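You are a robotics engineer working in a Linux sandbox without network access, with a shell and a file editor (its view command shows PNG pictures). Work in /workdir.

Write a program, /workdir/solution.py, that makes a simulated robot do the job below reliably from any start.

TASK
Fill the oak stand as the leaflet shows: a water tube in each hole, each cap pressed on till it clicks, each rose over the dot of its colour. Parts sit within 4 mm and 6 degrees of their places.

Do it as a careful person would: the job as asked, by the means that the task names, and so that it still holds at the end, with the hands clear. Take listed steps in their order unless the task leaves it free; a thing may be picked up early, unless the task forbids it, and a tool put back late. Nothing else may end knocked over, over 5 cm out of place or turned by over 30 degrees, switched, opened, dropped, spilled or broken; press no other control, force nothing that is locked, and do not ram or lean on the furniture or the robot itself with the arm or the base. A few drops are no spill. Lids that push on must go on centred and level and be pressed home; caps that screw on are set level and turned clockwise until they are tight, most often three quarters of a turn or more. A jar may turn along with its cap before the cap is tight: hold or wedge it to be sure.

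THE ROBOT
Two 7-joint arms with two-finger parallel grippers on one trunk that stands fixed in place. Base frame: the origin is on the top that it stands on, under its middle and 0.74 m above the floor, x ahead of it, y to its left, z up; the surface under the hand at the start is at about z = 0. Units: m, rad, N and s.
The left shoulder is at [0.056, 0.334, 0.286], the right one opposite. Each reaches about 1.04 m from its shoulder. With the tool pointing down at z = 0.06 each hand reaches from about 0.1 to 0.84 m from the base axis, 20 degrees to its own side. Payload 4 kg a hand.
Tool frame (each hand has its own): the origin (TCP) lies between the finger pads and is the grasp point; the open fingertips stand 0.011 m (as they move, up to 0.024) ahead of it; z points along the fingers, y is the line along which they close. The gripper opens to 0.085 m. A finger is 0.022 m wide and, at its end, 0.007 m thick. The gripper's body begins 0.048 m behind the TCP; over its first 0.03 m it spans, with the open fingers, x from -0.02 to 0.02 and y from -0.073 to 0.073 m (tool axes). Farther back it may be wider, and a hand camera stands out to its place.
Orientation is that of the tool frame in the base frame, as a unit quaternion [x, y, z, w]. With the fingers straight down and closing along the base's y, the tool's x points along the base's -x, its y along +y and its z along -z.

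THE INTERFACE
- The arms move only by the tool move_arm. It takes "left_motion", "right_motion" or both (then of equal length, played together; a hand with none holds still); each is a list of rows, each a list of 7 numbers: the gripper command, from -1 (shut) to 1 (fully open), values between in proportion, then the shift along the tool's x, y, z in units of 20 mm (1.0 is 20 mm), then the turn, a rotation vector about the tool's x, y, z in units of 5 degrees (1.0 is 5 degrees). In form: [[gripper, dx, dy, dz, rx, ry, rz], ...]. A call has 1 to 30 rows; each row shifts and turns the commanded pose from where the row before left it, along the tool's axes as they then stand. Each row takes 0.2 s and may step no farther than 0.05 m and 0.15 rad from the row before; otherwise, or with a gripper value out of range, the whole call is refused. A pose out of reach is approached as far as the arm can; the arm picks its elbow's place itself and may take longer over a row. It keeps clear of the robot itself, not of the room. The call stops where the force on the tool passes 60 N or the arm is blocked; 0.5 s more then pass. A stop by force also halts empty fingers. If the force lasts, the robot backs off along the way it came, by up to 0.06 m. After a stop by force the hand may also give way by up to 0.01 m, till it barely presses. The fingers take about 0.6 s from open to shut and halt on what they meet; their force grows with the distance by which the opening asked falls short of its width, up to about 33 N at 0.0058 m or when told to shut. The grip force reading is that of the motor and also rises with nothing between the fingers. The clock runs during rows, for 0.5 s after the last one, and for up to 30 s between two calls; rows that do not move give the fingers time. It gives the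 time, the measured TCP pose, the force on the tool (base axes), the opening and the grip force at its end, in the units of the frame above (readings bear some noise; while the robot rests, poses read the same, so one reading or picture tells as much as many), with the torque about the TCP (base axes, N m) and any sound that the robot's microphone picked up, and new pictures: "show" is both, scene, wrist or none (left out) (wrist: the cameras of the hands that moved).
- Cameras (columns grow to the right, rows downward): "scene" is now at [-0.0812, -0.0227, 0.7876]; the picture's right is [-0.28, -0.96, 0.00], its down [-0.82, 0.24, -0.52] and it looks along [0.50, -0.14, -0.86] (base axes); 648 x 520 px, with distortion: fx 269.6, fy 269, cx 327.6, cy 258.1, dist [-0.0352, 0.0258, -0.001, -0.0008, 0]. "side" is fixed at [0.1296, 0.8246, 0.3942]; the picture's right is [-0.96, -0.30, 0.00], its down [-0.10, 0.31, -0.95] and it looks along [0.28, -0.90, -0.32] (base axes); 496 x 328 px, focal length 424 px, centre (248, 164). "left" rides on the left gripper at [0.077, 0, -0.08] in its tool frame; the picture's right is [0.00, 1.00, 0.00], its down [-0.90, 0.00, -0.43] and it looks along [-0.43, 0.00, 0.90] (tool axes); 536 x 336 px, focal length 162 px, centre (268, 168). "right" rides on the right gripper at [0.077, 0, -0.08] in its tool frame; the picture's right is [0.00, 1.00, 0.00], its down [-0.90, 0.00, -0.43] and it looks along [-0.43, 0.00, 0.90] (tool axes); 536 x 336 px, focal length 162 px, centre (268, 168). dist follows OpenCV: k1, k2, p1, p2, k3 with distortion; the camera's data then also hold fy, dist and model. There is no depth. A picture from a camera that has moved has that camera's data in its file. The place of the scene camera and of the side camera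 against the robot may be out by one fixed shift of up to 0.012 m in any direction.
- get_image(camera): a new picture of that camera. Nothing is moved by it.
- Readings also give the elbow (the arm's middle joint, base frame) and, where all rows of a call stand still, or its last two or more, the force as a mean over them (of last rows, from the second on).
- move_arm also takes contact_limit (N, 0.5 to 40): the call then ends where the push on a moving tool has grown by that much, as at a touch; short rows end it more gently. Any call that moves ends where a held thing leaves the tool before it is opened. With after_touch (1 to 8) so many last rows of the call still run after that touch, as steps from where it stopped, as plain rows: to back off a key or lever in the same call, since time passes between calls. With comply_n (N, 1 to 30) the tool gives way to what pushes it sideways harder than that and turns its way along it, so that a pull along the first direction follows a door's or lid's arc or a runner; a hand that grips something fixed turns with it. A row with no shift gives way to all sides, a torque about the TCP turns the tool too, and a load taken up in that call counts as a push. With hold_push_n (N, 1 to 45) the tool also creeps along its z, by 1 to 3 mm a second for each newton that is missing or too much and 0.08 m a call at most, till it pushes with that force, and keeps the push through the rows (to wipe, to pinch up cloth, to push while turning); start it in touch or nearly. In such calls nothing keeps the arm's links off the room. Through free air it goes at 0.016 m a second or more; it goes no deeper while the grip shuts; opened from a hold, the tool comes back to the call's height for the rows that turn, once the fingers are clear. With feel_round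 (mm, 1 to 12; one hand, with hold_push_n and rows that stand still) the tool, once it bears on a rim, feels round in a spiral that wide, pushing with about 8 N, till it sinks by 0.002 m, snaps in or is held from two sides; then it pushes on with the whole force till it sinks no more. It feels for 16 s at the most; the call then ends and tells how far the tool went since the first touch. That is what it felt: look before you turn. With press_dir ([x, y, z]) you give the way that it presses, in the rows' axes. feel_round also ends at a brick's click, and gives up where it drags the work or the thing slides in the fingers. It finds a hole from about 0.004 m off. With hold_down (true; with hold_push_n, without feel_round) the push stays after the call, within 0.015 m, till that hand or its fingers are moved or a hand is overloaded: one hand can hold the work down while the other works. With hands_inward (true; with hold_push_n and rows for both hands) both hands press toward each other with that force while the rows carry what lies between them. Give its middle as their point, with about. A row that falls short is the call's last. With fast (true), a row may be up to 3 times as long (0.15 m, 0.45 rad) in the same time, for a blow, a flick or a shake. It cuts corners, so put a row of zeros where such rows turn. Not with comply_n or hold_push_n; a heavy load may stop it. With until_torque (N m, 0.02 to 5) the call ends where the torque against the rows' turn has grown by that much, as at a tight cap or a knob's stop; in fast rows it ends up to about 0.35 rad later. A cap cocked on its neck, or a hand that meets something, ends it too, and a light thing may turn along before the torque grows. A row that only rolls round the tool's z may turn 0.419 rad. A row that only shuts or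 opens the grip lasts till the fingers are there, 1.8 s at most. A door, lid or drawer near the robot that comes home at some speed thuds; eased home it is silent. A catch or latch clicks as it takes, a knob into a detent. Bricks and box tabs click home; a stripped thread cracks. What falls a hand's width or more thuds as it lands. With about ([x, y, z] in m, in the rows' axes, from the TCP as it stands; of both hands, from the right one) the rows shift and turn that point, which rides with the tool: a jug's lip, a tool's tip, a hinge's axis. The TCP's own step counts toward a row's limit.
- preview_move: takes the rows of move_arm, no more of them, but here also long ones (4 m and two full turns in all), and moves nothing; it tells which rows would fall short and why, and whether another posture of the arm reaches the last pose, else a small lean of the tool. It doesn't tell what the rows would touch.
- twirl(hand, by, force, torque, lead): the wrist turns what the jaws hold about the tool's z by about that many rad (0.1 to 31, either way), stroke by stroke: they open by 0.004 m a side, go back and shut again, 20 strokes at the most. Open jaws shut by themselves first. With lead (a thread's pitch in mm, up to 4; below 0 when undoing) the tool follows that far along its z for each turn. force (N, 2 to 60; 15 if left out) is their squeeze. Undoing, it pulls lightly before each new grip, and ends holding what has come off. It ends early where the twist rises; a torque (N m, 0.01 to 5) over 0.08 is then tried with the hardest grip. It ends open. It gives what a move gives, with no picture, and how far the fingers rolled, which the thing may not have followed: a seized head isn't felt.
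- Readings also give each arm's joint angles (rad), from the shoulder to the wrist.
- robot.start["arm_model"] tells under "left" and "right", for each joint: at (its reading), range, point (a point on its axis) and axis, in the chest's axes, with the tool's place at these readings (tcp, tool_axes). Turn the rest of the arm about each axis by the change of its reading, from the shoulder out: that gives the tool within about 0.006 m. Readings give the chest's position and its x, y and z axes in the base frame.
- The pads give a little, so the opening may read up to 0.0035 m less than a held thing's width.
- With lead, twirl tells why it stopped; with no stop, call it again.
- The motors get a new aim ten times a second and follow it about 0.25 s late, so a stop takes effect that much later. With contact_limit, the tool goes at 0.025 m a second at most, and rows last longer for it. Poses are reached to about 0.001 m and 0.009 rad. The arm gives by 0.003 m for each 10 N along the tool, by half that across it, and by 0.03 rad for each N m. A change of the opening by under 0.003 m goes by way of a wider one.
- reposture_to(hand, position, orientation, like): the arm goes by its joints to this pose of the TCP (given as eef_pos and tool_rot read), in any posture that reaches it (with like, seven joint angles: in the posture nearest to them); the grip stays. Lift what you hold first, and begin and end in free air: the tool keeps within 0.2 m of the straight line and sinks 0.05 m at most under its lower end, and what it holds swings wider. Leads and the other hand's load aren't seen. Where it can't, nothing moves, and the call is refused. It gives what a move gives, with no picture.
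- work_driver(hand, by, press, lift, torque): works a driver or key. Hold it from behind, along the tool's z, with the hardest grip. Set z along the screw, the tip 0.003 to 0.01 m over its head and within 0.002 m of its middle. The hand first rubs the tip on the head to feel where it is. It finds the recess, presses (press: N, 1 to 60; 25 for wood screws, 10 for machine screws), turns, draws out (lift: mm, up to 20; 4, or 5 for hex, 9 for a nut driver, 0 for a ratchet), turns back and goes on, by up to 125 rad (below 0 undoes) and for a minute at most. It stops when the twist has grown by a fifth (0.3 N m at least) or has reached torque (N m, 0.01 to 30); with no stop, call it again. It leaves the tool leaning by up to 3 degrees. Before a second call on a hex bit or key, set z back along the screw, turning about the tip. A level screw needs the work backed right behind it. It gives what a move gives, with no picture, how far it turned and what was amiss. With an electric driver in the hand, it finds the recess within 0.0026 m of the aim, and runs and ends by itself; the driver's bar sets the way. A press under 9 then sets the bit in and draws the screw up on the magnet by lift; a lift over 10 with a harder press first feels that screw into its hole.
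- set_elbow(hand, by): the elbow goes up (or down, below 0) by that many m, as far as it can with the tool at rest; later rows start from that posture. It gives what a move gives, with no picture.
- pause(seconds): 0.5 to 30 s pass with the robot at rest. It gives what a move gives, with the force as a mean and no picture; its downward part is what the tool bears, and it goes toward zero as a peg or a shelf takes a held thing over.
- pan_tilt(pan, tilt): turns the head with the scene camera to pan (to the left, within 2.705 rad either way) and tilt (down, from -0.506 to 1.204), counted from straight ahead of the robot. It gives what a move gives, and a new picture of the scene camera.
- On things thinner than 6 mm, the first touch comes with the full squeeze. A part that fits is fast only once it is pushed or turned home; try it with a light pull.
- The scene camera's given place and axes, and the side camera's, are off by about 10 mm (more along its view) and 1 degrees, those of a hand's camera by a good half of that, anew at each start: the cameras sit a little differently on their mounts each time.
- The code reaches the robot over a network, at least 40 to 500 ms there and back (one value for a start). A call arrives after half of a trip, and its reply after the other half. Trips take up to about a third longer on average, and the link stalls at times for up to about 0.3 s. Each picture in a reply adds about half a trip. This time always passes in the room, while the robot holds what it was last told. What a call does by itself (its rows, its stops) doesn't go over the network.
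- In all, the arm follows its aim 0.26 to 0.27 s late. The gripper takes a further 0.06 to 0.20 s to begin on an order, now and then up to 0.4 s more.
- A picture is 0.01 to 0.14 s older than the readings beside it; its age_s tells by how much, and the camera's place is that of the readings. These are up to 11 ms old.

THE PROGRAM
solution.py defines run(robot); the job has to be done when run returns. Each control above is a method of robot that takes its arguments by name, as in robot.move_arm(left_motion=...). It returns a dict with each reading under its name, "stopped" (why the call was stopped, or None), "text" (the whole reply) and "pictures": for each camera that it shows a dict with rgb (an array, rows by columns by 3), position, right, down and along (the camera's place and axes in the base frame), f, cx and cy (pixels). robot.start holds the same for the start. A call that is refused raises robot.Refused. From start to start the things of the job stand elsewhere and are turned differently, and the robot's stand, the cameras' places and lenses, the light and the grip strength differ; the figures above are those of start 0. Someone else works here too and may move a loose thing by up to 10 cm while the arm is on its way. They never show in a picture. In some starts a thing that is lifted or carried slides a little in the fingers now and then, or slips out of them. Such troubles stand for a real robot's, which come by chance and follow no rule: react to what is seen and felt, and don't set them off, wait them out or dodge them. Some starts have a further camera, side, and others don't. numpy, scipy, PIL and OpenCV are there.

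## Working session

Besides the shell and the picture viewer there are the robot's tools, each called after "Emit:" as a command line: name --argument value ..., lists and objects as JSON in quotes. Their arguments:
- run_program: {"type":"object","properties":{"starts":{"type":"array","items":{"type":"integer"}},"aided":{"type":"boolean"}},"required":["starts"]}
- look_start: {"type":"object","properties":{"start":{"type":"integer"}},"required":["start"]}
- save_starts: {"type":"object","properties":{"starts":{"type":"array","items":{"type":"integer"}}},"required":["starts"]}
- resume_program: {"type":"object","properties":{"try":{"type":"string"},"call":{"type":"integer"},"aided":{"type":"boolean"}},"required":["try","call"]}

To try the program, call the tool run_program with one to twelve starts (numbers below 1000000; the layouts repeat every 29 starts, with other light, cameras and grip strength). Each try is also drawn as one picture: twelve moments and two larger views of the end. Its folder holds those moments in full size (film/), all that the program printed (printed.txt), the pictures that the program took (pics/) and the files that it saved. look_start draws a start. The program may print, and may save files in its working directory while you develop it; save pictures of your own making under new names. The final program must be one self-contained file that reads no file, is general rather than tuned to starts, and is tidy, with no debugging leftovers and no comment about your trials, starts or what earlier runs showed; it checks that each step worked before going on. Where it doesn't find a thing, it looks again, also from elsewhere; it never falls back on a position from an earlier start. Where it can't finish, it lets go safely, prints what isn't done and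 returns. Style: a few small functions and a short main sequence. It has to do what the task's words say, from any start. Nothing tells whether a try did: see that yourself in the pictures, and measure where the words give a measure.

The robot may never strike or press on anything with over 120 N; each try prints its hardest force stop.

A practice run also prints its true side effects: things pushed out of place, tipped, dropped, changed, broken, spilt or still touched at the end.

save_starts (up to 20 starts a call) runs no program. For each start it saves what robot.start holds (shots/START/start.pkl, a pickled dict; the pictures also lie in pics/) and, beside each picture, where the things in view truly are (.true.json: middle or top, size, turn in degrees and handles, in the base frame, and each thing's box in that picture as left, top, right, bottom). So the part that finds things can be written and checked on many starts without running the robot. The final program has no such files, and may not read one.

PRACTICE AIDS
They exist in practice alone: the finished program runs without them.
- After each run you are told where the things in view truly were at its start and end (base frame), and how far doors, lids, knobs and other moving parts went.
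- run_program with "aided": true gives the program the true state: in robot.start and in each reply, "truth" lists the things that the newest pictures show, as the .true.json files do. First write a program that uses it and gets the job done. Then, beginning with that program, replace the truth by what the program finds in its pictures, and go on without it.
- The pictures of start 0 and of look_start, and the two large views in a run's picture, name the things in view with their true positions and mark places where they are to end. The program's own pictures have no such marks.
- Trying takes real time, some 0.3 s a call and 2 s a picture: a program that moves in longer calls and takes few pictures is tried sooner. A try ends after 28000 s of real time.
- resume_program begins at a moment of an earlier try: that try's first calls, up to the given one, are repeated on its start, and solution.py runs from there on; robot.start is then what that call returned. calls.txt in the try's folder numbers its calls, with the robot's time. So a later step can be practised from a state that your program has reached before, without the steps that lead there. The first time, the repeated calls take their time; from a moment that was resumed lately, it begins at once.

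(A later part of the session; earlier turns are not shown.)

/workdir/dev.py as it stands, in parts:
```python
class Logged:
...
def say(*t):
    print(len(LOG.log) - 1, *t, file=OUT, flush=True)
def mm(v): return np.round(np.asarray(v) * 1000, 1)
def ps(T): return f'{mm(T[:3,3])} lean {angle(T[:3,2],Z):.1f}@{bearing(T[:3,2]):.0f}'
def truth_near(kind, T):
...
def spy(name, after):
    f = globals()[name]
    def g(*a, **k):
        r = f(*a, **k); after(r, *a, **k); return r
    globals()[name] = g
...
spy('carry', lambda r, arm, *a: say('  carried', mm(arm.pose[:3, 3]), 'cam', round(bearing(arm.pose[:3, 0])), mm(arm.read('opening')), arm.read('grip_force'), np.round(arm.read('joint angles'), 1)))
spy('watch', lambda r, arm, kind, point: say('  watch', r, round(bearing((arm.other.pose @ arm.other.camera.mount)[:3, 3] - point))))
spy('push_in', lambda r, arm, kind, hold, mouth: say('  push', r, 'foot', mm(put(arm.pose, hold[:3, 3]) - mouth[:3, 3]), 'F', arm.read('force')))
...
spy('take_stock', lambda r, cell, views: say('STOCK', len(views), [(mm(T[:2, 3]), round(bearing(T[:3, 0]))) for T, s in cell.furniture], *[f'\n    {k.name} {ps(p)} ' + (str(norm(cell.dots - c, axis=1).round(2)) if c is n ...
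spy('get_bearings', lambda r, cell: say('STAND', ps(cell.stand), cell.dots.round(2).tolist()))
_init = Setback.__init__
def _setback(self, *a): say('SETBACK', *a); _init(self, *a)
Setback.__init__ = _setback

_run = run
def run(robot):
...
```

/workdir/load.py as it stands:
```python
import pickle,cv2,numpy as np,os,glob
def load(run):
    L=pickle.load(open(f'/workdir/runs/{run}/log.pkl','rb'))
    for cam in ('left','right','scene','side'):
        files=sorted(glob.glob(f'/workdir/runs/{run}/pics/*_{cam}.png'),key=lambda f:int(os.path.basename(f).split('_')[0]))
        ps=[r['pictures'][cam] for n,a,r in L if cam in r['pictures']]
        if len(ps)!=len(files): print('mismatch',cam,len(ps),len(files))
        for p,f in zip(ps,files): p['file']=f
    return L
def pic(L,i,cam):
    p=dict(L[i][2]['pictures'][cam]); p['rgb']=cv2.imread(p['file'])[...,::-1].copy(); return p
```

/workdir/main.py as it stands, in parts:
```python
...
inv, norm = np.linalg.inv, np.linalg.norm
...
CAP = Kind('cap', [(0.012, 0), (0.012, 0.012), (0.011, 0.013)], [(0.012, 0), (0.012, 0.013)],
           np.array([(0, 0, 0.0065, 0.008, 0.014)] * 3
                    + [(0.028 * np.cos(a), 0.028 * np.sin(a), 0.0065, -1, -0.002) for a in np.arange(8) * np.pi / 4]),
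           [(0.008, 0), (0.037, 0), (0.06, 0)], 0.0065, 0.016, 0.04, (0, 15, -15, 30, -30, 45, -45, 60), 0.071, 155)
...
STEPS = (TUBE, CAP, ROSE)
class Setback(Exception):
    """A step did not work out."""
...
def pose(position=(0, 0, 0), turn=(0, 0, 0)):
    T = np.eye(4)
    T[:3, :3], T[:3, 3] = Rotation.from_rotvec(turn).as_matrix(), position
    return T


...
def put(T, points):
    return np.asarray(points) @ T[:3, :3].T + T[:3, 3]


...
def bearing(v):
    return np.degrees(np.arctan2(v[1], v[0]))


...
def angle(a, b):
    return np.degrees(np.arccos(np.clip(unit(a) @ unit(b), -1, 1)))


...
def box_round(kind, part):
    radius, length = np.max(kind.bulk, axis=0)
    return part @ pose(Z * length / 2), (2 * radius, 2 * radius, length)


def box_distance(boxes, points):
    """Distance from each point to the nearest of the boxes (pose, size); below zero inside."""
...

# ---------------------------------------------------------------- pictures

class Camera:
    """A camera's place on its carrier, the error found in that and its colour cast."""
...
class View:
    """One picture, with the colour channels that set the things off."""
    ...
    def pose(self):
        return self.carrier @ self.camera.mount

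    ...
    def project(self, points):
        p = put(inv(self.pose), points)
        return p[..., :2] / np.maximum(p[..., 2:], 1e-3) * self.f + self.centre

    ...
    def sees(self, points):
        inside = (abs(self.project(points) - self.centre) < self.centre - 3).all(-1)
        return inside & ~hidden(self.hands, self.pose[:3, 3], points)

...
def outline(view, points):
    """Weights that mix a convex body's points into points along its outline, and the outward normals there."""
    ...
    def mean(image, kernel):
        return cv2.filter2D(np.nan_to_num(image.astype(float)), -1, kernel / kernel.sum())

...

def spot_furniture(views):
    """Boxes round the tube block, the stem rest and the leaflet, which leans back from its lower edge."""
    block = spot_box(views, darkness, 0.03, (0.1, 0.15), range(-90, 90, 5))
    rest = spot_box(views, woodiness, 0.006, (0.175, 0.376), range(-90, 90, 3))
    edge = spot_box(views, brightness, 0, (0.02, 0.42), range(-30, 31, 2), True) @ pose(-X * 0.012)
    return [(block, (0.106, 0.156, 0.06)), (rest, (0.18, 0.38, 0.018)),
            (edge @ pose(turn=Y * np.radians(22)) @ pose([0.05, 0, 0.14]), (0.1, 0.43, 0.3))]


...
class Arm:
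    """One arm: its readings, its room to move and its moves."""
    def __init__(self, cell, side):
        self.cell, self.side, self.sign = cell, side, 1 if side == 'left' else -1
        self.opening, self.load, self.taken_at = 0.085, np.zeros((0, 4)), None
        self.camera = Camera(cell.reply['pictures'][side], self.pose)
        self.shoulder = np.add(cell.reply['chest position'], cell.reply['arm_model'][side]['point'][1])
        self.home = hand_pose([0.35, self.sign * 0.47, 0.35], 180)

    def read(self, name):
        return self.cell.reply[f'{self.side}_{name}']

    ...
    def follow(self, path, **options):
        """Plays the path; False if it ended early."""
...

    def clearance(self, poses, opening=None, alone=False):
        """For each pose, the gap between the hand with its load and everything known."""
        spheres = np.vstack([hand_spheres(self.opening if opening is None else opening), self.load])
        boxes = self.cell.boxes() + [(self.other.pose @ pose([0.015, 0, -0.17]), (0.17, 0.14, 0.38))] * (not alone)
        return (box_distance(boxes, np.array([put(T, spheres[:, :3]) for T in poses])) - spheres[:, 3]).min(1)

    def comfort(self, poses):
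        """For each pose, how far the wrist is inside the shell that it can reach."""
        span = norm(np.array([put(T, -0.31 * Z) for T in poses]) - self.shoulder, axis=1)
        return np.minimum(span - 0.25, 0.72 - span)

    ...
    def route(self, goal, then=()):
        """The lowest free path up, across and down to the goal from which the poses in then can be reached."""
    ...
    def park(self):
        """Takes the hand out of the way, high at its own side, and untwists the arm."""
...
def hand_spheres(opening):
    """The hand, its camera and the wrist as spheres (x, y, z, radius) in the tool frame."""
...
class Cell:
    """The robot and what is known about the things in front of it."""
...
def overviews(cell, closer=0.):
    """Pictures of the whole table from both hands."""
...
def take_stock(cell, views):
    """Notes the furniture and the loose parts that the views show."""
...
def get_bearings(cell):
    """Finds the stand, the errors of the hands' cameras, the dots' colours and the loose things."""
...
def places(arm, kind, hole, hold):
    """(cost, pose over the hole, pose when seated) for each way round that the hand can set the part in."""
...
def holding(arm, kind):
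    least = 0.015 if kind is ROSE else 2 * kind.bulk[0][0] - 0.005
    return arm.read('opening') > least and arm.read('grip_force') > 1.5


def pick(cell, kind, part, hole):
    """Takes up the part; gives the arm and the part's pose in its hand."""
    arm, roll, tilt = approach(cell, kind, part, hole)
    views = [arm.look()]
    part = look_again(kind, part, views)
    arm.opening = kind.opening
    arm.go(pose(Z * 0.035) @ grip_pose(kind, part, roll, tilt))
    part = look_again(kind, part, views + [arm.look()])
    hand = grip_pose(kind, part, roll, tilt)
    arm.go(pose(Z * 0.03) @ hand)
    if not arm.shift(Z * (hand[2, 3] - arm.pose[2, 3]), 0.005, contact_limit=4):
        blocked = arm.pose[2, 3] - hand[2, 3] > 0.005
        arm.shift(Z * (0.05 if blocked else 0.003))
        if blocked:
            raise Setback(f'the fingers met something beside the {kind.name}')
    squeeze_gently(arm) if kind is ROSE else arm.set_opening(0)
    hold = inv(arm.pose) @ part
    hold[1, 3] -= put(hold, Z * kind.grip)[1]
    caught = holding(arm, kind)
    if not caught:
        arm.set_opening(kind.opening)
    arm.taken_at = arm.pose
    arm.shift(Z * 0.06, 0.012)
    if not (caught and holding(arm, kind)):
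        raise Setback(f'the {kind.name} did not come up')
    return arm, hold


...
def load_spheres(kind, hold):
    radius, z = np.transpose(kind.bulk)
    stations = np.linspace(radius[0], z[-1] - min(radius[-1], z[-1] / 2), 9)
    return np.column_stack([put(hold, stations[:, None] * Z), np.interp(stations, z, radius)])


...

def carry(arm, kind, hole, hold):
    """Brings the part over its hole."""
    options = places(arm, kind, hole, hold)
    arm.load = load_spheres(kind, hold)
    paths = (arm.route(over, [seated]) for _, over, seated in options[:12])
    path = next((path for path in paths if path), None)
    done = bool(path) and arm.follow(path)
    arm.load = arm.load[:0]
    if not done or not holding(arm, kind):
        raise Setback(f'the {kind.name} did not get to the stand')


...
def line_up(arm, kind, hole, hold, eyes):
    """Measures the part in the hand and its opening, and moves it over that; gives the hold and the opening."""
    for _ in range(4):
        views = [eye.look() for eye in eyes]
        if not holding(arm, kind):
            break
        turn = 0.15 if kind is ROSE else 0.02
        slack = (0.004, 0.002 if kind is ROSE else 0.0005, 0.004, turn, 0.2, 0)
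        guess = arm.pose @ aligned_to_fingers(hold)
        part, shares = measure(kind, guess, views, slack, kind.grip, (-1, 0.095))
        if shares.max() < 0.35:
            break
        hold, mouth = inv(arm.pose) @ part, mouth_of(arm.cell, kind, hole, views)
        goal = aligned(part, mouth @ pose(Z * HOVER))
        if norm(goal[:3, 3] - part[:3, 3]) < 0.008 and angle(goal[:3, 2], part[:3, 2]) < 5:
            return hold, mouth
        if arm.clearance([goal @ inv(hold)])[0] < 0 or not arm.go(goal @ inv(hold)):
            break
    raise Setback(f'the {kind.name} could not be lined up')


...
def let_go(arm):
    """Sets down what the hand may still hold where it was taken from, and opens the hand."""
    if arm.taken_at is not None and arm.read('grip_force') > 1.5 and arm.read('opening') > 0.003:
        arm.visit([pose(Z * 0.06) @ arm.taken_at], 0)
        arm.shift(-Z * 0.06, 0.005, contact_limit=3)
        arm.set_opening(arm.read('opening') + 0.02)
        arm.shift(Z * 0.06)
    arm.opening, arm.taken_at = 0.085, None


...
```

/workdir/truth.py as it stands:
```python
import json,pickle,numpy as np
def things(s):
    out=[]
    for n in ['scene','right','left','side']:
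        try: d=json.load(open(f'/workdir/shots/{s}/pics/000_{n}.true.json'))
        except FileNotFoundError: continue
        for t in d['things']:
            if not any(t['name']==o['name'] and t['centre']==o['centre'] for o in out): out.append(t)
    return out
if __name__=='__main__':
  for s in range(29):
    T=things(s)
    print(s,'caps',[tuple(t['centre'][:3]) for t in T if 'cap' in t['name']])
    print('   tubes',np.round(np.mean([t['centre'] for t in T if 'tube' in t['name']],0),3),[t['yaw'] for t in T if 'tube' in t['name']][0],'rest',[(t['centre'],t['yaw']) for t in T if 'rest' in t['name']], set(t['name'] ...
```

```bash
cd /workdir && cat > ed.py <<'E'
import re
class Ed:
    def __init__(self,f='main.py'): self.f=f; self.s=open(f).read()
    def rep(self,a,b):
        assert self.s.count(a)==1,(self.s.count(a),a)
        self.s=self.s.replace(a,b)
    def fn(self,name,new,indent=''):
        L=self.s.split('\n'); i=[k for k,l in enumerate(L) if l.startswith(indent+'def '+name+'(')]
        assert len(i)==1,(name,i); i=i[0]; j=i+1
        while j<len(L) and (L[j]=='' or L[j].startswith(indent+' ')): j+=1
        while L[j-1]=='': j-=1
        self.s='\n'.join(L[:i]+new.rstrip('\n').split('\n')+L[j:])
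        self.s=re.sub(r'\n{4,}','\n\n\n',self.s)
    def save(self): open(self.f,'w').write(self.s)
E
python - <<'E'
from ed import Ed
e=Ed()
e.rep("self.opening, self.load, self.taken_at = 0.085, np.zeros((0, 4)), None","self.opening, self.load, self.taken_at = 0.085, [], None  # load: the (kind, pose in the hand) of what it holds")
e.fn('clearance','''    def clearance(self, poses, opening=None, alone=False):
        """For each pose, the gap between the hand with its load and everything known."""
        spheres = hand_spheres(self.opening if opening is None else opening)
        boxes, other = self.cell.boxes(), self.other
        if not alone:
            spheres = np.vstack([spheres] + [load_spheres(*load) for load in self.load])
            boxes += [(other.pose @ pose([0.015, 0, -0.17]), (0.17, 0.14, 0.38))]
            boxes += [box_round(kind, other.pose @ hold) for kind, hold in other.load]
        return (box_distance(boxes, np.array([put(T, spheres[:, :3]) for T in poses])) - spheres[:, 3]).min(1)
''','    ')
e.fn('carry','''def carry(arm, kind, hole, hold):
    """Brings the part over its hole."""
    paths = (arm.route(over, [seated]) for _, over, seated in places(arm, kind, hole, hold)[:12])
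    path = next((path for path in paths if path), None)
    if not (path and arm.follow(path) and holding(arm, kind)):
        raise Setback(f'the {kind.name} did not get to the stand')
''')
e.rep("    arm.taken_at = arm.pose\n","    arm.load, arm.taken_at = [(kind, hold)], arm.pose\n")
e.rep("if arm.taken_at is not None and arm.read('grip_force') > 1.5 and arm.read('opening') > 0.003:","if arm.load and holding(arm, arm.load[0][0]):")
e.rep("arm.opening, arm.taken_at = 0.085, None","arm.opening, arm.load = 0.085, []")
e.rep("arm.clearance([goal @ inv(hold)])[0] < 0","arm.clearance([goal @ inv(hold)], alone=True)[0] < 0")
e.fn('run','''def work(cell):
    for step, kind in enumerate(STEPS):
        if kind is CAP and min(cell.filled) == step:
            take_stock(cell, overviews(cell))
        for hole in range(5):
            if cell.filled[hole] == step and not fill(cell, kind, hole):
                print(f'not done: the {kind.name} of hole {hole + 1} from the left')


def run(robot):
    cell = Cell(robot)
    try:
        cell.left.park()
        get_bearings(cell)
        work(cell)
    except Setback as setback:
        print(f'not done: {setback}')
    for arm in cell.arms:
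        arm.park()
''')
e.save()
e=Ed('dev.py')
e.rep("spy('watch', lambda r, arm, kind, point: say('  watch', r, round(bearing((arm.other.pose @ arm.other.camera.mount)[:3, 3] - point))))",
"spy('watch', lambda r, arm, point, sides: say('  watch', r, arm.side, round(bearing((arm.pose @ arm.camera.mount)[:3, 3] - point)), 'wanted', np.round(sides), 'dist', mm(norm((arm.pose @ arm.camera.mount)[:3, 3] - point)), 'tilt', round(angle(arm.pose[:3, 2], -Z)), np.round(arm.read('joint angles'), 1)))")
e.rep("def _setback(self, *a): say('SETBACK', *a); _init(self, *a)","""class Enough(BaseException): pass
SETBACKS = []
def _setback(self, *a):
    say('SETBACK', *a); _init(self, *a); SETBACKS.append(a)
    if len(SETBACKS) > MAX_SETBACKS: raise Enough()""")
e.rep("cell.dots.round(2).tolist()","cell.dots.astype(float).round(2).tolist()")
e.s=e.s[:e.s.index('_run = run')]+'''KINDS = {k.name: k for k in STEPS}
STATES = {}
def snapshot(cell):
    STATES[len(LOG.log) - 1] = dict(stand=cell.stand, dots=cell.dots, furniture=list(cell.furniture), filled=list(cell.filled),
        loose=[(k.name, p, c) for k, p, c in cell.loose],
        arms={a.side: dict({k: v for k, v in vars(a).items() if k not in ('cell', 'camera', 'load')}, camera=dict(vars(a.camera))) for a in cell.arms})
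def restore(robot, st):
    cell = Cell.__new__(Cell)
    cell.robot, cell.reply = robot, robot.start
    cell.stand, cell.dots, cell.furniture, cell.filled = st['stand'], st['dots'], st['furniture'], list(st['filled'])
    cell.loose = [(KINDS[k], p, c) for k, p, c in st['loose']]
    for side, d in st['arms'].items():
        a = Arm.__new__(Arm); vars(a).update(d); a.cell, a.load = cell, []
        a.camera = Camera.__new__(Camera); vars(a.camera).update(d['camera']); setattr(cell, side, a)
    cell.arms = cell.left, cell.right
    return cell
_fill = fill
def fill(cell, kind, hole):
    snapshot(cell); say('STATE', cell.filled, 't=%.0f' % cell.reply['time'], 'cpu %.0f' % __import__('time').process_time())
    if STOP_AT and sum(cell.filled) >= STOP_AT: raise Enough()
    return _fill(cell, kind, hole)

_run = run
def run(robot):
    import pickle, base64
    global LOG, OUT
    np.set_printoptions(suppress=True, linewidth=200)
    OUT = open('out.txt', 'w')
    LOG = Logged(robot)
    try:
        if 'experiment' in globals():
            experiment(restore(LOG, pickle.loads(base64.b64decode(RESUME))) if RESUME else Cell(LOG))
        elif RESUME:
            cell = restore(LOG, pickle.loads(base64.b64decode(RESUME)))
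            work(cell)
            for arm in cell.arms: arm.park()
        else:
            _run(LOG)
    except Enough:
        print('stopped early')
    finally:
        pickle.dump(LOG.log, open('log.pkl', 'wb')); pickle.dump(STATES, open('states.pkl', 'wb'))
'''
e.save()
E
cat > mk.py <<'E'
import argparse,pickle,base64
p=argparse.ArgumentParser(); p.add_argument('--resume',nargs=2); p.add_argument('--max',type=int,default=3); p.add_argument('--stop',type=int,default=0); p.add_argument('--extra'); a=p.parse_args()
res=None
if a.resume: res=base64.b64encode(pickle.dumps(pickle.load(open(f'runs/{a.resume[0]}/states.pkl','rb'))[int(a.resume[1])])).decode()
s=open('main.py').read()+open('dev.py').read()+f'\nMAX_SETBACKS={a.max}\nSTOP_AT={a.stop}\nRESUME={res!r}\n'+(open(a.extra).read() if a.extra else '')
compile(s,'solution.py','exec'); open('solution.py','w').write(s)
E
cat > off.py <<'E'
from main import *
from load import *
from truth import things
import time,pickle
np.set_printoptions(precision=2,suppress=True,linewidth=190)
def mm(v): return np.round(np.asarray(v) * 1000, 1)
def ps(T): return f'{mm(T[:3,3])} lean {angle(T[:3,2],Z):.1f}@{bearing(T[:3,2]):.0f}'
KINDS={k.name:k for k in STEPS}
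NAMES={'tube': 'water', 'cap': 'cap', 'rose': 'single'}
def truth_near(L,i,kind,T):
    c=put(T,Z*kind.bulk[-1][1]/2)
    for n,a,r in L[i:max(i-3,0):-1]:
        ts=[t for t in r.get('truth') or [] if NAMES[kind.name] in t['name']]
        if ts:
            t=min(ts,key=lambda t:norm(t['centre']-c)); return f"err {mm(c-t['centre'])} true tilt {t['tilt']}"
def cell_of(run,at=None):
    S=pickle.load(open(f'/workdir/runs/{run}/states.pkl','rb')); st=S[max([k for k in S if k<=at] or [min(S)]) if at is not None else min(S)]
    cell=Cell.__new__(Cell)
    cell.stand, cell.dots, cell.furniture, cell.filled = st['stand'], st['dots'], st['furniture'], list(st['filled'])
    cell.loose = [(KINDS[k], p, c) for k, p, c in st['loose']]
    for side, d in st['arms'].items():
        a = Arm.__new__(Arm); vars(a).update(d); a.cell, a.load = cell, []
        a.camera = Camera.__new__(Camera); vars(a.camera).update(d['camera']); setattr(cell, side, a)
    cell.arms = cell.left, cell.right
    return cell
def view_at(cell,L,i):
    r=L[i][2]; side=[s for s in r['pictures'] if s in ('left','right')][0]; cell.reply=r; arm=getattr(cell,side)
    v=View(pic(L,i,side),arm.camera,arm.pose,arm.boxes()+arm.other.boxes()); v.file=r['pictures'][side]['file']; v.i=i; v.side=side
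    return v
def looks(L,lo,hi): return [i for i in range(max(lo,1),min(hi+1,len(L))) if L[i][2].get('pictures')]
def draw(v,shapes,scale=4,half=60,centre=None):
    im=cv2.resize(cv2.imread(v.file),None,fx=scale,fy=scale,interpolation=cv2.INTER_CUBIC)
    for pts,col in shapes:
        mix,_=outline(v,pts); P=mix@pts
        for p,s in zip(v.project(P),v.sees(P)): cv2.circle(im,tuple(np.rint((p+0.5)*scale).astype(int)),1,col if s else (255,0,0),-1)
    c=np.rint((v.project(shapes[0][0].mean(0) if centre is None else centre)+0.5)*scale).astype(int); h=half*scale
    im=cv2.copyMakeBorder(im,h,h,h,h,0); c=np.clip(c,0,[536*scale,336*scale])
    im=im[c[1]:c[1]+2*h,c[0]:c[0]+2*h].copy(); cv2.putText(im,f'{v.i} {v.side}',(3,14),0,0.5,(0,0,255),1); return im
def sheet(ims,cols,out='v/a.png'):
    ims=list(ims)
    while len(ims)%cols: ims.append(ims[0]*0)
    cv2.imwrite(out,np.vstack([np.hstack(ims[i:i+cols]) for i in range(0,len(ims),cols)]))
E
python mk.py --max 3
```

```text
(no output)
```

Emit:
run_program --starts '[3]' --aided true

```text
start 3: the program ran to its end; ended at 856 s after 538 calls; force stops 0; side effects: none; picture: runs/021_start3/film.png
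truly, at the start (base frame, m): water tube middle [0.291, 0.354, 0.045], turned -86.0 degrees; single rose middle [0.359, -0.416, 0.027], turned -107.0 degrees; water tube middle [0.295, 0.298, 0.045], turned -86.0 degrees; single rose middle [0.427, -0.2, 0.026], turned -101.0 degrees; water tube middle [0.299, 0.242, 0.045], turned -86.0 degrees; single rose middle [0.337, -0.487, 0.027], turned -106.0 degrees; water tube middle [0.349, 0.33, 0.045], turned -86.0 degrees; single rose middle [0.403, -0.277, 0.027], turned -109.0 degrees; water tube middle [0.353, 0.274, 0.045], turned -86.0 degrees; single rose middle [0.381, -0.346, 0.029], turned -104.0 degrees; pierced cap middle [0.218, 0.352, 0.007], turned 115.0 degrees; pierced cap middle [0.225, 0.403, 0.007], turned -134.0 degrees; pierced cap middle [0.46, 0.391, 0.007], turned 19.0 degrees; pierced cap middle [0.417, 0.254, 0.007], turned 46.0 degrees; pierced cap middle [0.219, 0.104, 0.007], turned -29.0 degrees; leaflet middle [0.602, 0.185, 0.133], turned -88.0 degrees
truly, at the end (base frame, m): water tube middle [0.264, -0.029, 0.052], turned -42.0 degrees; single rose middle [0.264, 0.112, 0.111], turned 43.0 degrees; water tube middle [0.265, -0.174, 0.052], turned -87.0 degrees; single rose middle [0.427, -0.2, 0.026], turned -101.0 degrees; water tube middle [0.266, -0.102, 0.052], turned -61.0 degrees; single rose middle [0.337, -0.487, 0.027], turned -106.0 degrees; water tube middle [0.265, 0.114, 0.052], turned -41.0 degrees; single rose middle [0.403, -0.277, 0.027], turned -109.0 degrees; water tube middle [0.266, 0.043, 0.052], turned -132.0 degrees; single rose middle [0.381, -0.346, 0.029], turned -104.0 degrees; pierced cap middle [0.266, -0.102, 0.09], turned 129.0 degrees; pierced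 cap middle [0.264, -0.029, 0.09], turned -65.0 degrees; pierced cap middle [0.266, 0.043, 0.09], turned 69.0 degrees; pierced cap middle [0.265, 0.113, 0.09], turned 1.0 degrees; pierced cap middle [0.265, -0.174, 0.09], turned -24.0 degrees; cork mat middle [0.4, 0.1, 0.002], turned -90.0 degrees
hole 1: the cap is not where it was seen
hole 1: the rose did not stay in place
hole 1: no rose was seen
stopped early
```

```bash
cd /workdir && cut -c1-190 runs/021_start3/out.txt | grep -v '^    [rtc]' | grep -v 'measure tube.*\[1\.' | head -170
```

```text
58 STOCK 6 [(array([354., 304.]), 5), (array([ 386., -348.]), -18), (array([604.8, 183. ]), 2)] 
58 STAND [264.9 -29.8  52. ] lean 0.0@0 [[0.09, -0.05, -0.04], [0.48, 0.33, -0.81], [0.72, -0.03, -0.69], [0.81, -0.48, -0.33], [0.02, -0.72, 0.7]]
58 STATE [0, 0, 0, 0, 0] t=97 cpu 13
60 PICK tube 0 left (315, 0) [347.5 327.5   5. ] lean 0.0@0 t=112
67   picked 16.9 33.9
70   carried [264.9 114.7 177.6] cam -180 16.9 33.4 [ 0.8  0.2 -0.1  2.2  0.   0.8  2.3]
73   watch True right -76 wanted [ 77. 277.] dist 180.7 tilt 30 [-0.1  0.8 -0.8  2.   0.2  0.4  2.7]
75   measure tube [264.7 115.8  96.9] lean 1.2@-98 moved [-0.6 -0.6  1.2] turned 1.3 [0.71 0.77] err [-0.4 -0.  -0.1] true tilt 1
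82     . move_arm ["stopped in row 11 (left hand): the force on the tool changed by as much as was asked; the commanded pose now lies on the row's line, as far along as t"]
82   push True foot [ -0.2  -0.6 -40. ] F [-0.2, 0.5, 0.8]
85   measure tube [263.7 114.6  11.9] lean 1.2@-75 moved [-1.   0.  -0.1] turned 1.2 [0.96] err [-0.1 -0.2 -0.1] true tilt 0
85   seated tube [-0.7 -1.2 -0.1] [0.96] err [-0.1 -0.2 -0.1] true tilt 0
85   is_seated True err [0.8 0.2 0. ] true tilt 0
85 STATE [1, 0, 0, 0, 0] t=152 cpu 14
90 PICK tube 1 left (45, 0) [355.  277.5   5. ] lean 0.0@0 t=163
97   picked 16.6 34.3
99   carried [266.3  42.4 177. ] cam -180 16.6 33.7 [ 0.9  0.3 -0.   2.   0.   0.9  2.2]
102   watch True right -75 wanted [ 77. 277.] dist 179.0 tilt 30 [-0.3  0.8 -1.   2.1  0.3  0.4  2.7]
104   measure tube [267.1  43.6  98. ] lean 1.5@-115 moved [-0.7 -0.8  1.5] turned 1.3 [0.69 0.82] err [-0.3 -0.3  1. ] true tilt 1
111     . move_arm ["stopped in row 11 (left hand): the force on the tool changed by as much as was asked; the commanded pose now lies on the row's line, as far along as t"]
111   push True foot [ -0.9  -0.4 -39.2] F [1.1, 0.8, 0.5]
114   measure tube [263.5  42.7  12.3] lean 1.5@-75 moved [-1.2  0.   0.3] turned 1.5 [0.9] err [-0.2  0.7  0.3] true tilt 0
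114   seated tube [-0.8 -1.5  0.3] [0.9] err [-0.2  0.7  0.3] true tilt 0
114   is_seated True err [0.9 1.2 0. ] true tilt 0
114 STATE [1, 1, 0, 0, 0] t=196 cpu 15
120 PICK tube 2 left (315, 15) [290. 355.   5.] lean 0.0@0 t=214
121   measure tube [291.2 354.    5.1] lean 0.0@0 moved [ 1.2 -1.   0.1] turned 0.0 [0.96] err [0.2 0.  0.1] true tilt 0
123   measure tube [291.1 353.8   3.7] lean 0.0@0 moved [-0.  -0.3 -1.4] turned 0.0 [0.96 0.98] err [ 0.1 -0.2 -1.3] true tilt 0
127   picked 17.1 33.7
130   carried [266.5 -30.1 179.9] cam 180 17.1 34.2 [ 0.8  0.5 -0.1  1.7 -0.2  1.1  2.3]
130   watch False right -70 wanted [ 75. 275.] dist 587.5 tilt 0 [-1.1  0.1 -0.6  1.7  0.   1.4  0.4]
131   measure tube [266.  -29.3  96.6] lean 0.9@-138 moved [ 1.3 -0.3 -2. ] turned 0.6 [0.95] err [ 1.6  0.2 -3.4] true tilt 1
141     . move_arm ["stopped in row 5 (left hand): the force on the tool changed by as much as was asked; the commanded pose now lies on the row's line, as far along as th"]
141   push False foot [-0.6  0.5 -7.7] F [0.3, -0.3, 0.0]
143   measure tube [264.1 -28.7 100.8] lean 1.1@174 moved [-1.4  0.1  2.5] turned 1.2 [0.92] err [ 0.3  0.4 -1.2] true tilt 0
148     . move_arm ["stopped in row 11 (left hand): the force on the tool changed by as much as was asked; the commanded pose now lies on the row's line, as far along as t"]
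148   push True foot [  0.5  -0.9 -37.9] F [0.2, 1.5, -0.2]
151   measure tube [265.2 -29.8  12.4] lean 0.9@-151 moved [ 0.  -0.1  0.4] turned 0.9 [0.93] err [ 0.6 -0.1  0.4] true tilt 0
151   seated tube [-0.8 -0.6  0.4] [0.93] err [ 0.6 -0.1  0.4] true tilt 0
151   is_seated True err [0.9 0.2 0. ] true tilt 0
151 STATE [1, 1, 1, 0, 0] t=256 cpu 16
156 PICK tube 3 right (330, 0) [302.5 245.    5. ] lean 0.0@0 t=271
163   picked 16.6 33.7
165   carried [ 264.7 -101.8  177.5] cam 180 16.6 33.7 [-0.2  0.8 -1.6  2.1  0.8  1.2  1.3]
168   watch True left 75 wanted [ 76. 276.] dist 217.8 tilt 30 [-0.2  0.8 -1.   2.   0.2  0.5  2.7]
170   measure tube [ 263.6 -102.9   97.9] lean 1.6@53 moved [-0.2  0.1  1.7] turned 1.3 [0.53 0.93] err [ 0.3 -0.  -0.1] true tilt 1
175     . move_arm ["stopped in row 4 (right hand): the force on the tool changed by as much as was asked; the commanded pose now lies on the row's line, as far along as t"]
175   push False foot [ 0.8  0.9 -4.1] F [0.7, -0.7, 0.9]
178   measure tube [ 265.  -102.9   98. ] lean 0.5@10 moved [ 0.1 -0.1  0.1] turned 0.4 [0.63 0.91] err [ 0.4 -0.8  0. ] true tilt 1
183     . move_arm ["stopped in row 8 (right hand): the force on the tool changed by as much as was asked; the commanded pose now lies on the row's line, as far along as t"]
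183   push False foot [ -0.1  -0.  -20.6] F [-0.9, -1.5, 0.3]
186   measure tube [ 265.1 -102.7   96. ] lean 0.3@-176 moved [ 0.3  0.  -0.1] turned 0.2 [0.62 0.93] err [-0.1 -0.7  0. ] true tilt 1
196     . move_arm ["stopped in row 7 (right hand): the force on the tool changed by as much as was asked; the commanded pose now lies on the row's line, as far along as t"]
196   push False foot [ -0.3  -0.4 -18.3] F [-0.6, -1.2, -0.1]
199   measure tube [ 265.  -102.5   96.6] lean 0.1@81 moved [-0.4 -0.  -0.1] turned 0.2 [0.65 0.92] err [-0.  -0.4  0.6] true tilt 1
209     . move_arm ["stopped in row 10 (right hand): the force on the tool changed by as much as was asked; the commanded pose now lies on the row's line, as far along as "]
209   push True foot [ -0.5  -0.4 -31.2] F [0.0, -0.6, -0.4]
212   measure tube [ 264.6 -102.4   12.5] lean 1.6@72 moved [-0.1 -0.1  0.5] turned 1.6 [0.96] err [-0.   0.6  0.5] true tilt 0
212   seated tube [0.4 1.5 0.5] [0.96] err [-0.   0.6  0.5] true tilt 0
212   is_seated True err [-0.1  0.2  0. ] true tilt 0
212 STATE [1, 1, 1, 1, 0] t=339 cpu 18
217 PICK tube 4 right (0, 0) [292.5 297.5   5. ] lean 0.0@0 t=350
218   measure tube [295.1 297.2   5.3] lean 0.0@0 moved [ 2.6 -0.3  0.3] turned 0.0 [0.97] err [ 0.1 -0.8  0.3] true tilt 0
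220   measure tube [295.7 297.5   3.6] lean 0.0@0 moved [ 0.7  0.3 -1.7] turned 0.0 [0.97 1.  ] err [ 0.7 -0.5 -1.4] true tilt 0
224   picked 16.6 33.8
226   carried [ 263.3 -175.   178.4] cam -180 16.6 33.8 [-0.5  0.7 -1.7  2.2  0.8  1.2  1.5]
229   watch True left 74 wanted [ 76. 276.] dist 219.5 tilt 30 [-0.1  0.8 -1.   1.9  0.4  0.5  2.4]
231   measure tube [ 262.9 -175.7   99.8] lean 1.3@53 moved [-0.5  0.   2.4] turned 1.4 [0.7  0.93] err [-0.6 -1.   0.8] true tilt 0
241     . move_arm ["stopped in row 11 (right hand): the force on the tool changed by as much as was asked; the commanded pose now lies on the row's line, as far along as "]
241   push True foot [ -0.6   0.1 -39. ] F [0.4, -1.2, 1.9]
244   measure tube [ 264.3 -174.1   11.6] lean 1.0@67 moved [-0.4  0.1 -0.4] turned 1.0 [0.96] err [-0.4 -0.4 -0.4] true tilt 0
244   seated tube [-0.   1.1 -0.4] [0.96] err [-0.4 -0.4 -0.4] true tilt 0
244   is_seated True err [-0.1 -0.8  0. ] true tilt 0
267 STOCK 6 [(array([330., 336.]), -70), (array([ 386., -348.]), -18), (array([604.8, 183. ]), 2)] 
267 STATE [1, 1, 1, 1, 1] t=427 cpu 29
269 PICK cap 0 right (270, 15) [222.5 400.    1.5] lean 0.0@0 t=441
270   measure cap [224.7 402.4   1.2] lean 0.0@0 moved [ 2.2  2.4 -0.3] turned 0.0 [1.] err [-0.3 -0.6  0.7] true tilt 0
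272   measure cap [224.7 402.3   1. ] lean 0.0@0 moved [ 0.  -0.  -0.2] turned 0.0 [1. 0.] err [ 6.7 50.3  0.5] true tilt 0
272 SETBACK the cap is not where it was seen
273     . move_arm ['right hand out of reach, approached as far as the arm can: row 7 (row 7: joint 4 at its end (1 is at the shoulder); short by 0.022 m and 0.0 rad)']
294 STOCK 6 [(array([326., 336.]), -65), (array([ 386., -348.]), -18), (array([604.8, 183. ]), 2)] 
298 PICK cap 0 left (45, 0) [415.  252.5   1.5] lean 0.0@0 t=505
299   measure cap [417.3 253.4   1.4] lean 0.0@0 moved [ 2.3  0.9 -0.1] turned 0.0 [1.] err [ 0.3 -0.6  0.9] true tilt 0
301   measure cap [417.3 253.6   0.4] lean 0.0@0 moved [-0.1  0.3 -1. ] turned 0.0 [0.93 1.  ] err [ 0.3 -0.4 -0.1] true tilt 0
305   picked 24.3 33.9
307   carried [264.1 113.  161.4] cam 180 24.3 33.6 [ 0.   0.3 -0.9  2.2  0.4  0.8  1.9]
309   watch True right -30 wanted [ 21. 331.] dist 179.7 tilt 30 [ 0.8  0.9  0.3  1.1 -0.7  1.4 -2.5]
311   measure cap [263.7 113.  137. ] lean 1.7@-48 moved [-0.7 -0.2  1. ] turned 1.7 [0.95 0.98] err [-0.2 -0.1  0.5] true tilt 1
311   seated tube [-0.4 -0.7 -0.2] [1. 1.] err [ 0.8 -0.4 -0.2] true tilt 0
314     . move_arm ['heard: snap', "stopped in row 5 (left hand): the force on the tool changed by as much as was asked; the commanded pose now lies on the row's line, as far along as th"]
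314   push True foot [-0.2 -0.5 -7.9] F [-0.8, 1.4, -0.6]
317   seated cap [-0.4 -0.2 -1. ] [1.] err [-1.6  1.  -1.5] true tilt 0
317   is_seated True err [-1.2  1.2 -0.5] true tilt 0
317 STATE [2, 1, 1, 1, 1] t=532 cpu 41
322 PICK cap 1 left (315, 0) [457.5 390.    1.5] lean 0.0@0 t=548
323   measure cap [459.9 390.4   1.2] lean 0.0@0 moved [ 2.4  0.4 -0.3] turned 0.0 [1.] err [-0.1 -0.6  0.7] true tilt 0
325   measure cap [460.2 390.1  -1.6] lean 0.0@0 moved [ 0.3 -0.3 -2.8] turned 0.0 [0.88 1.  ] err [ 0.2 -0.9 -2.1] true tilt 0
329   picked 22.7 33.8
332   carried [265.9  42.4 165.8] cam -180 22.4 34.0 [ 0.3  0.4 -0.9  2.   0.4  0.9  1.7]
334   watch True right -31 wanted [ 22. 332.] dist 179.9 tilt 30 [ 0.6  0.8  0.2  1.3 -0.6  1.3 -2.4]
336   measure cap [263.5  42.3 143.4] lean 2.9@-9 moved [-2.7 -0.1  3.6] turned 3.0 [1.   0.98] err [-0.2  0.2  0.9] true tilt 2
336   measure tube [265.   40.6  12. ] lean 1.1@153 moved [-0.2 -1.4 -0. ] turned 1.1 [0.97 1.  ] err [ 0.3 -0.  -0. ] true tilt 0
336   seated tube [-1.2 -0.9 -0. ] [0.97 1.  ] err [ 0.3 -0.  -0. ] true tilt 0
343     . move_arm ['heard: snap', "stopped in row 5 (left hand): the force on the tool changed by as much as was asked; the commanded pose now lies on the row's line, as far along as th"]
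343   push True foot [-0.6 -0.3 -7.6] F [-0.7, -0.7, -0.6]
346   seated cap [-0.1  0.9 -0.4] [1.] err [-1.2  0.1 -0.9] true tilt 0
346   is_seated True err [-1.1 -0.8 -0.5] true tilt 0
346 STATE [2, 2, 1, 1, 1] t=584 cpu 42
355 PICK cap 2 right (315, 15) [167.5 377.5   1.5] lean 0.0@0 t=599
356   measure cap [171.  375.9   1.4] lean 0.0@0 moved [ 3.5 -1.6 -0.1] turned 0.0 [1.] err [ 0.  -1.1  0.9] true tilt 0
358   measure cap [171.2 375.6   0.3] lean 0.0@0 moved [ 0.2 -0.2 -1.1] turned 0.0 [1. 1.] err [ 0.2 -1.4 -0.2] true tilt 0
362   picked 22.7 33.4
364   carried [268.8 -27.7 166.3] cam 180 22.7 34.2 [ 0.1  0.7 -1.1  1.8  0.4  1.1  1.8]
366   watch True left 15 wanted [ 19. 329.] dist 217.7 tilt 30 [ 0.   0.8 -0.7  1.4  0.1  1.4  0.6]
368   measure cap [264.3 -27.4 138.2] lean 3.6@1 moved [-0.3 -0.1  1.5] turned 3.4 [0.98 0.98] err [ 0.7 -0.4  0.7] true tilt 0
368   measure tube [264.  -30.8  12.1] lean 1.9@13 moved [-0.2 -0.8  0.1] turned 1.9 [0.78 1.  ] err [ 1.4 -0.5  0.1] true tilt 0
368   seated tube [ 1.8 -0.3  0.1] [0.78 1.  ] err [ 1.4 -0.5  0.1] true tilt 0
378     . move_arm ["stopped in row 3 (right hand): the force on the tool changed by as much as was asked; the commanded pose now lies on the row's line, as far along as t"]
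378   push False foot [-0.4 -0.2  0.4] F [0.5, 0.0, 1.4]
381   measure cap [265.2 -30.7 138. ] lean 6.4@-5 moved [-0.1 -0.  -0.1] turned 5.0 [0.96 0.83] err [-0.1  0.3  0.4] true tilt 5
381   measure tube [264.2 -30.9  11.5] lean 1.0@15 moved [-0.3 -0.9 -0.5] turned 1.0 [0.74 1.  ] err [-0.1 -0.7 -0.5] true tilt 0
381   seated tube [ 0.7 -0.7 -0.5] [0.74 1.  ] err [-0.1 -0.7 -0.5] true tilt 0
384   measure cap [267.  -31.  136.7] lean 3.4@-161 moved [ 0.1  0.  -0.4] turned 4.0 [1.   0.76] err [ 0.7 -0.1  0.2] true tilt 3
384   seated tube [-0.2 -1.  -1.2] [1. 1.] err [-0.5 -0.8 -1.2] true tilt 0
393     . move_arm ['heard: snap', "stopped in row 5 (right hand): the force on the tool changed by as much as was asked; the commanded pose now lies on the row's line, as far along as t"]
393   push True foot [ 0.1  0.5 -7.7] F [1.0, 0.7, 0.1]
396   seated cap [-1.2  0.1 -0.1] [1.] err [-0.4 -0.8 -0.6] true tilt 0
396   is_seated True err [ 0.9 -0.8 -0.5] true tilt 0
396 STATE [2, 2, 2, 1, 1] t=645 cpu 43
403 PICK cap 3 right (345, 0) [215.  352.5   1.5] lean 0.0@0 t=654
404   measure cap [218.3 352.    1.4] lean 0.0@0 moved [ 3.3 -0.5 -0.1] turned 0.0 [1.] err [ 0.3 -0.   0.9] true tilt 0
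406   measure cap [218.8 351.9   0.2] lean 0.0@0 moved [ 0.5 -0.1 -1.1] turned 0.0 [1. 1.] err [ 0.8 -0.1 -0.3] true tilt 0
410   picked 23.9 33.7
412   carried [ 263.5 -102.7  163.7] cam -180 23.9 33.8 [-0.   0.4 -1.1  2.1  0.5  0.8  1.8]
414   watch True left 29 wanted [ 22. 332.] dist 179.5 tilt 30 [ 0.1  0.8 -0.7  1.7 -0.   1.   0.4]
416   measure cap [ 262.3 -102.7  137.9] lean 2.0@19 moved [-0.9 -0.5  1.3] turned 2.2 [0.97 0.7 ] err [-0.4 -0.7  0.4] true tilt 0
416   seated tube [-0.  -0.4 -1.2] [1. 1.] err [-0.7 -0.7 -1.2] true tilt 0
421     . move_arm ['heard: snap', "stopped in row 5 (right hand): the force on the tool changed by as much as was asked; the commanded pose now lies on the row's line, as far along as t"]
421   push True foot [-0.4  0.5 -6.8] F [-1.4, -1.3, -0.5]
424   seated cap [-0.2 -0.7 -0.3] [0.97] err [-1.3 -0.5 -0.8] true tilt 0
424   is_seated True err [-1.1  0.2 -0.5] true tilt 0
424 STATE [2, 2, 2, 2, 1] t=681 cpu 44
428 PICK cap 4 right (0, 0) [217.5 102.5   1.5] lean 0.0@0 t=689
429   measure cap [219.  103.6   1.3] lean 0.0@0 moved [ 1.5  1.1 -0.2] turned 0.0 [1.] err [-0.  -0.4  0.8] true tilt 0
431   measure cap [219.  104.    0.9] lean 0.0@0 moved [-0.   0.5 -0.4] turned 0.0 [0.88 0.93] err [-0.   0.   0.4] true tilt 0
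435   picked 22.5 33.5
437   carried [ 264.9 -173.8  164.7] cam -180 22.5 33.9 [-0.3  0.3 -1.2  2.3  0.4  0.8  2.1]
439   watch True left 31 wanted [ 21. 331.] dist 180.2 tilt 30 [ 0.2  0.8 -0.7  1.5  0.   1.1  0.2]
441   measure cap [ 265.5 -173.4  138.5] lean 0.6@20 moved [-0.9  0.2  0.3] turned 0.6 [0.81 0.6 ] err [ 0.6  0.6 -0. ] true tilt 1
441   seated tube [0.2 1.3 0. ] [1.   0.98] err [-0.4 -0.3  0. ] true tilt 0
451     . move_arm ['heard: snap', "stopped in row 5 (right hand): the force on the tool changed by as much as was asked; the commanded pose now lies on the row's line, as far along as t"]
451   push True foot [ 0.4  0.5 -8.6] F [0.7, 0.2, 0.8]
454   seated cap [-0.8 -0.9  0.6] [1.] err [-0.9 -0.8  0.1] true tilt 0
454   is_seated True err [-0.1  0.2 -0.5] true tilt 0
454 STATE [2, 2, 2, 2, 2] t=720 cpu 45
458 PICK rose 0 right (0, -90) [ 272.  -391.2   32.1] lean 93.5@-16 t=727
459   measure rose [ 266.8 -390.    21.6] lean 81.3@-15 moved [ 0.2  0.7 -5.9] turned 12.3 [1.] err [-1.5  1.9  9. ] true tilt 93
461   measure rose [ 268.7 -387.8   33.2] lean 92.7@-17 moved [-1.4  0.3  2. ] turned 11.7 [0.99 1.  ] err [ 0.2 -0.3  1.8] true tilt 93
471     . move_arm ['stopped in row 2 (right hand): the held thing left the tool; the commanded pose is now the measured one']
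474   picked 41.6 3.7
477   carried [272.6 106.  309.3] cam 79 41.6 3.3 [ 0.2  0.9 -0.5  1.7 -1.1  1.4 -0.7]
479   watch True left 46 wanted [-138.   42.] dist 149.3 tilt 30 [-0.4  0.5 -0.5  2.2 -0.2  0.9  0.9]
481   measure rose [264.2 114.9 140.1] lean 0.5@178 moved [ 2.   0.7 -1. ] turned 0.4 [1. 1.] err [ 0.3 -0.  -0.9] true tilt 1
481   seated cap [ 0.4 -1.8 -0.6] [0. 1.] err [-0.8 -0.6 -1.1] true tilt 0
491   push True foot [ -1.2   2.5 -77.1] F [-0.3, 0.2, -0.7]
494   is_seated False err [ 0.8  2.2 -2. ] true tilt 1
494 SETBACK the rose did not stay in place
516 STOCK 6 [(array([330., 336.]), -65), (array([ 386., -348.]), -18), (array([604.8, 183. ]), 2)] 
516 SETBACK no rose was seen
538 STOCK 6 [(array([334., 304.]), 10), (array([ 386., -344.]), -18), (array([604.8, 187. ]), 2)] 
```

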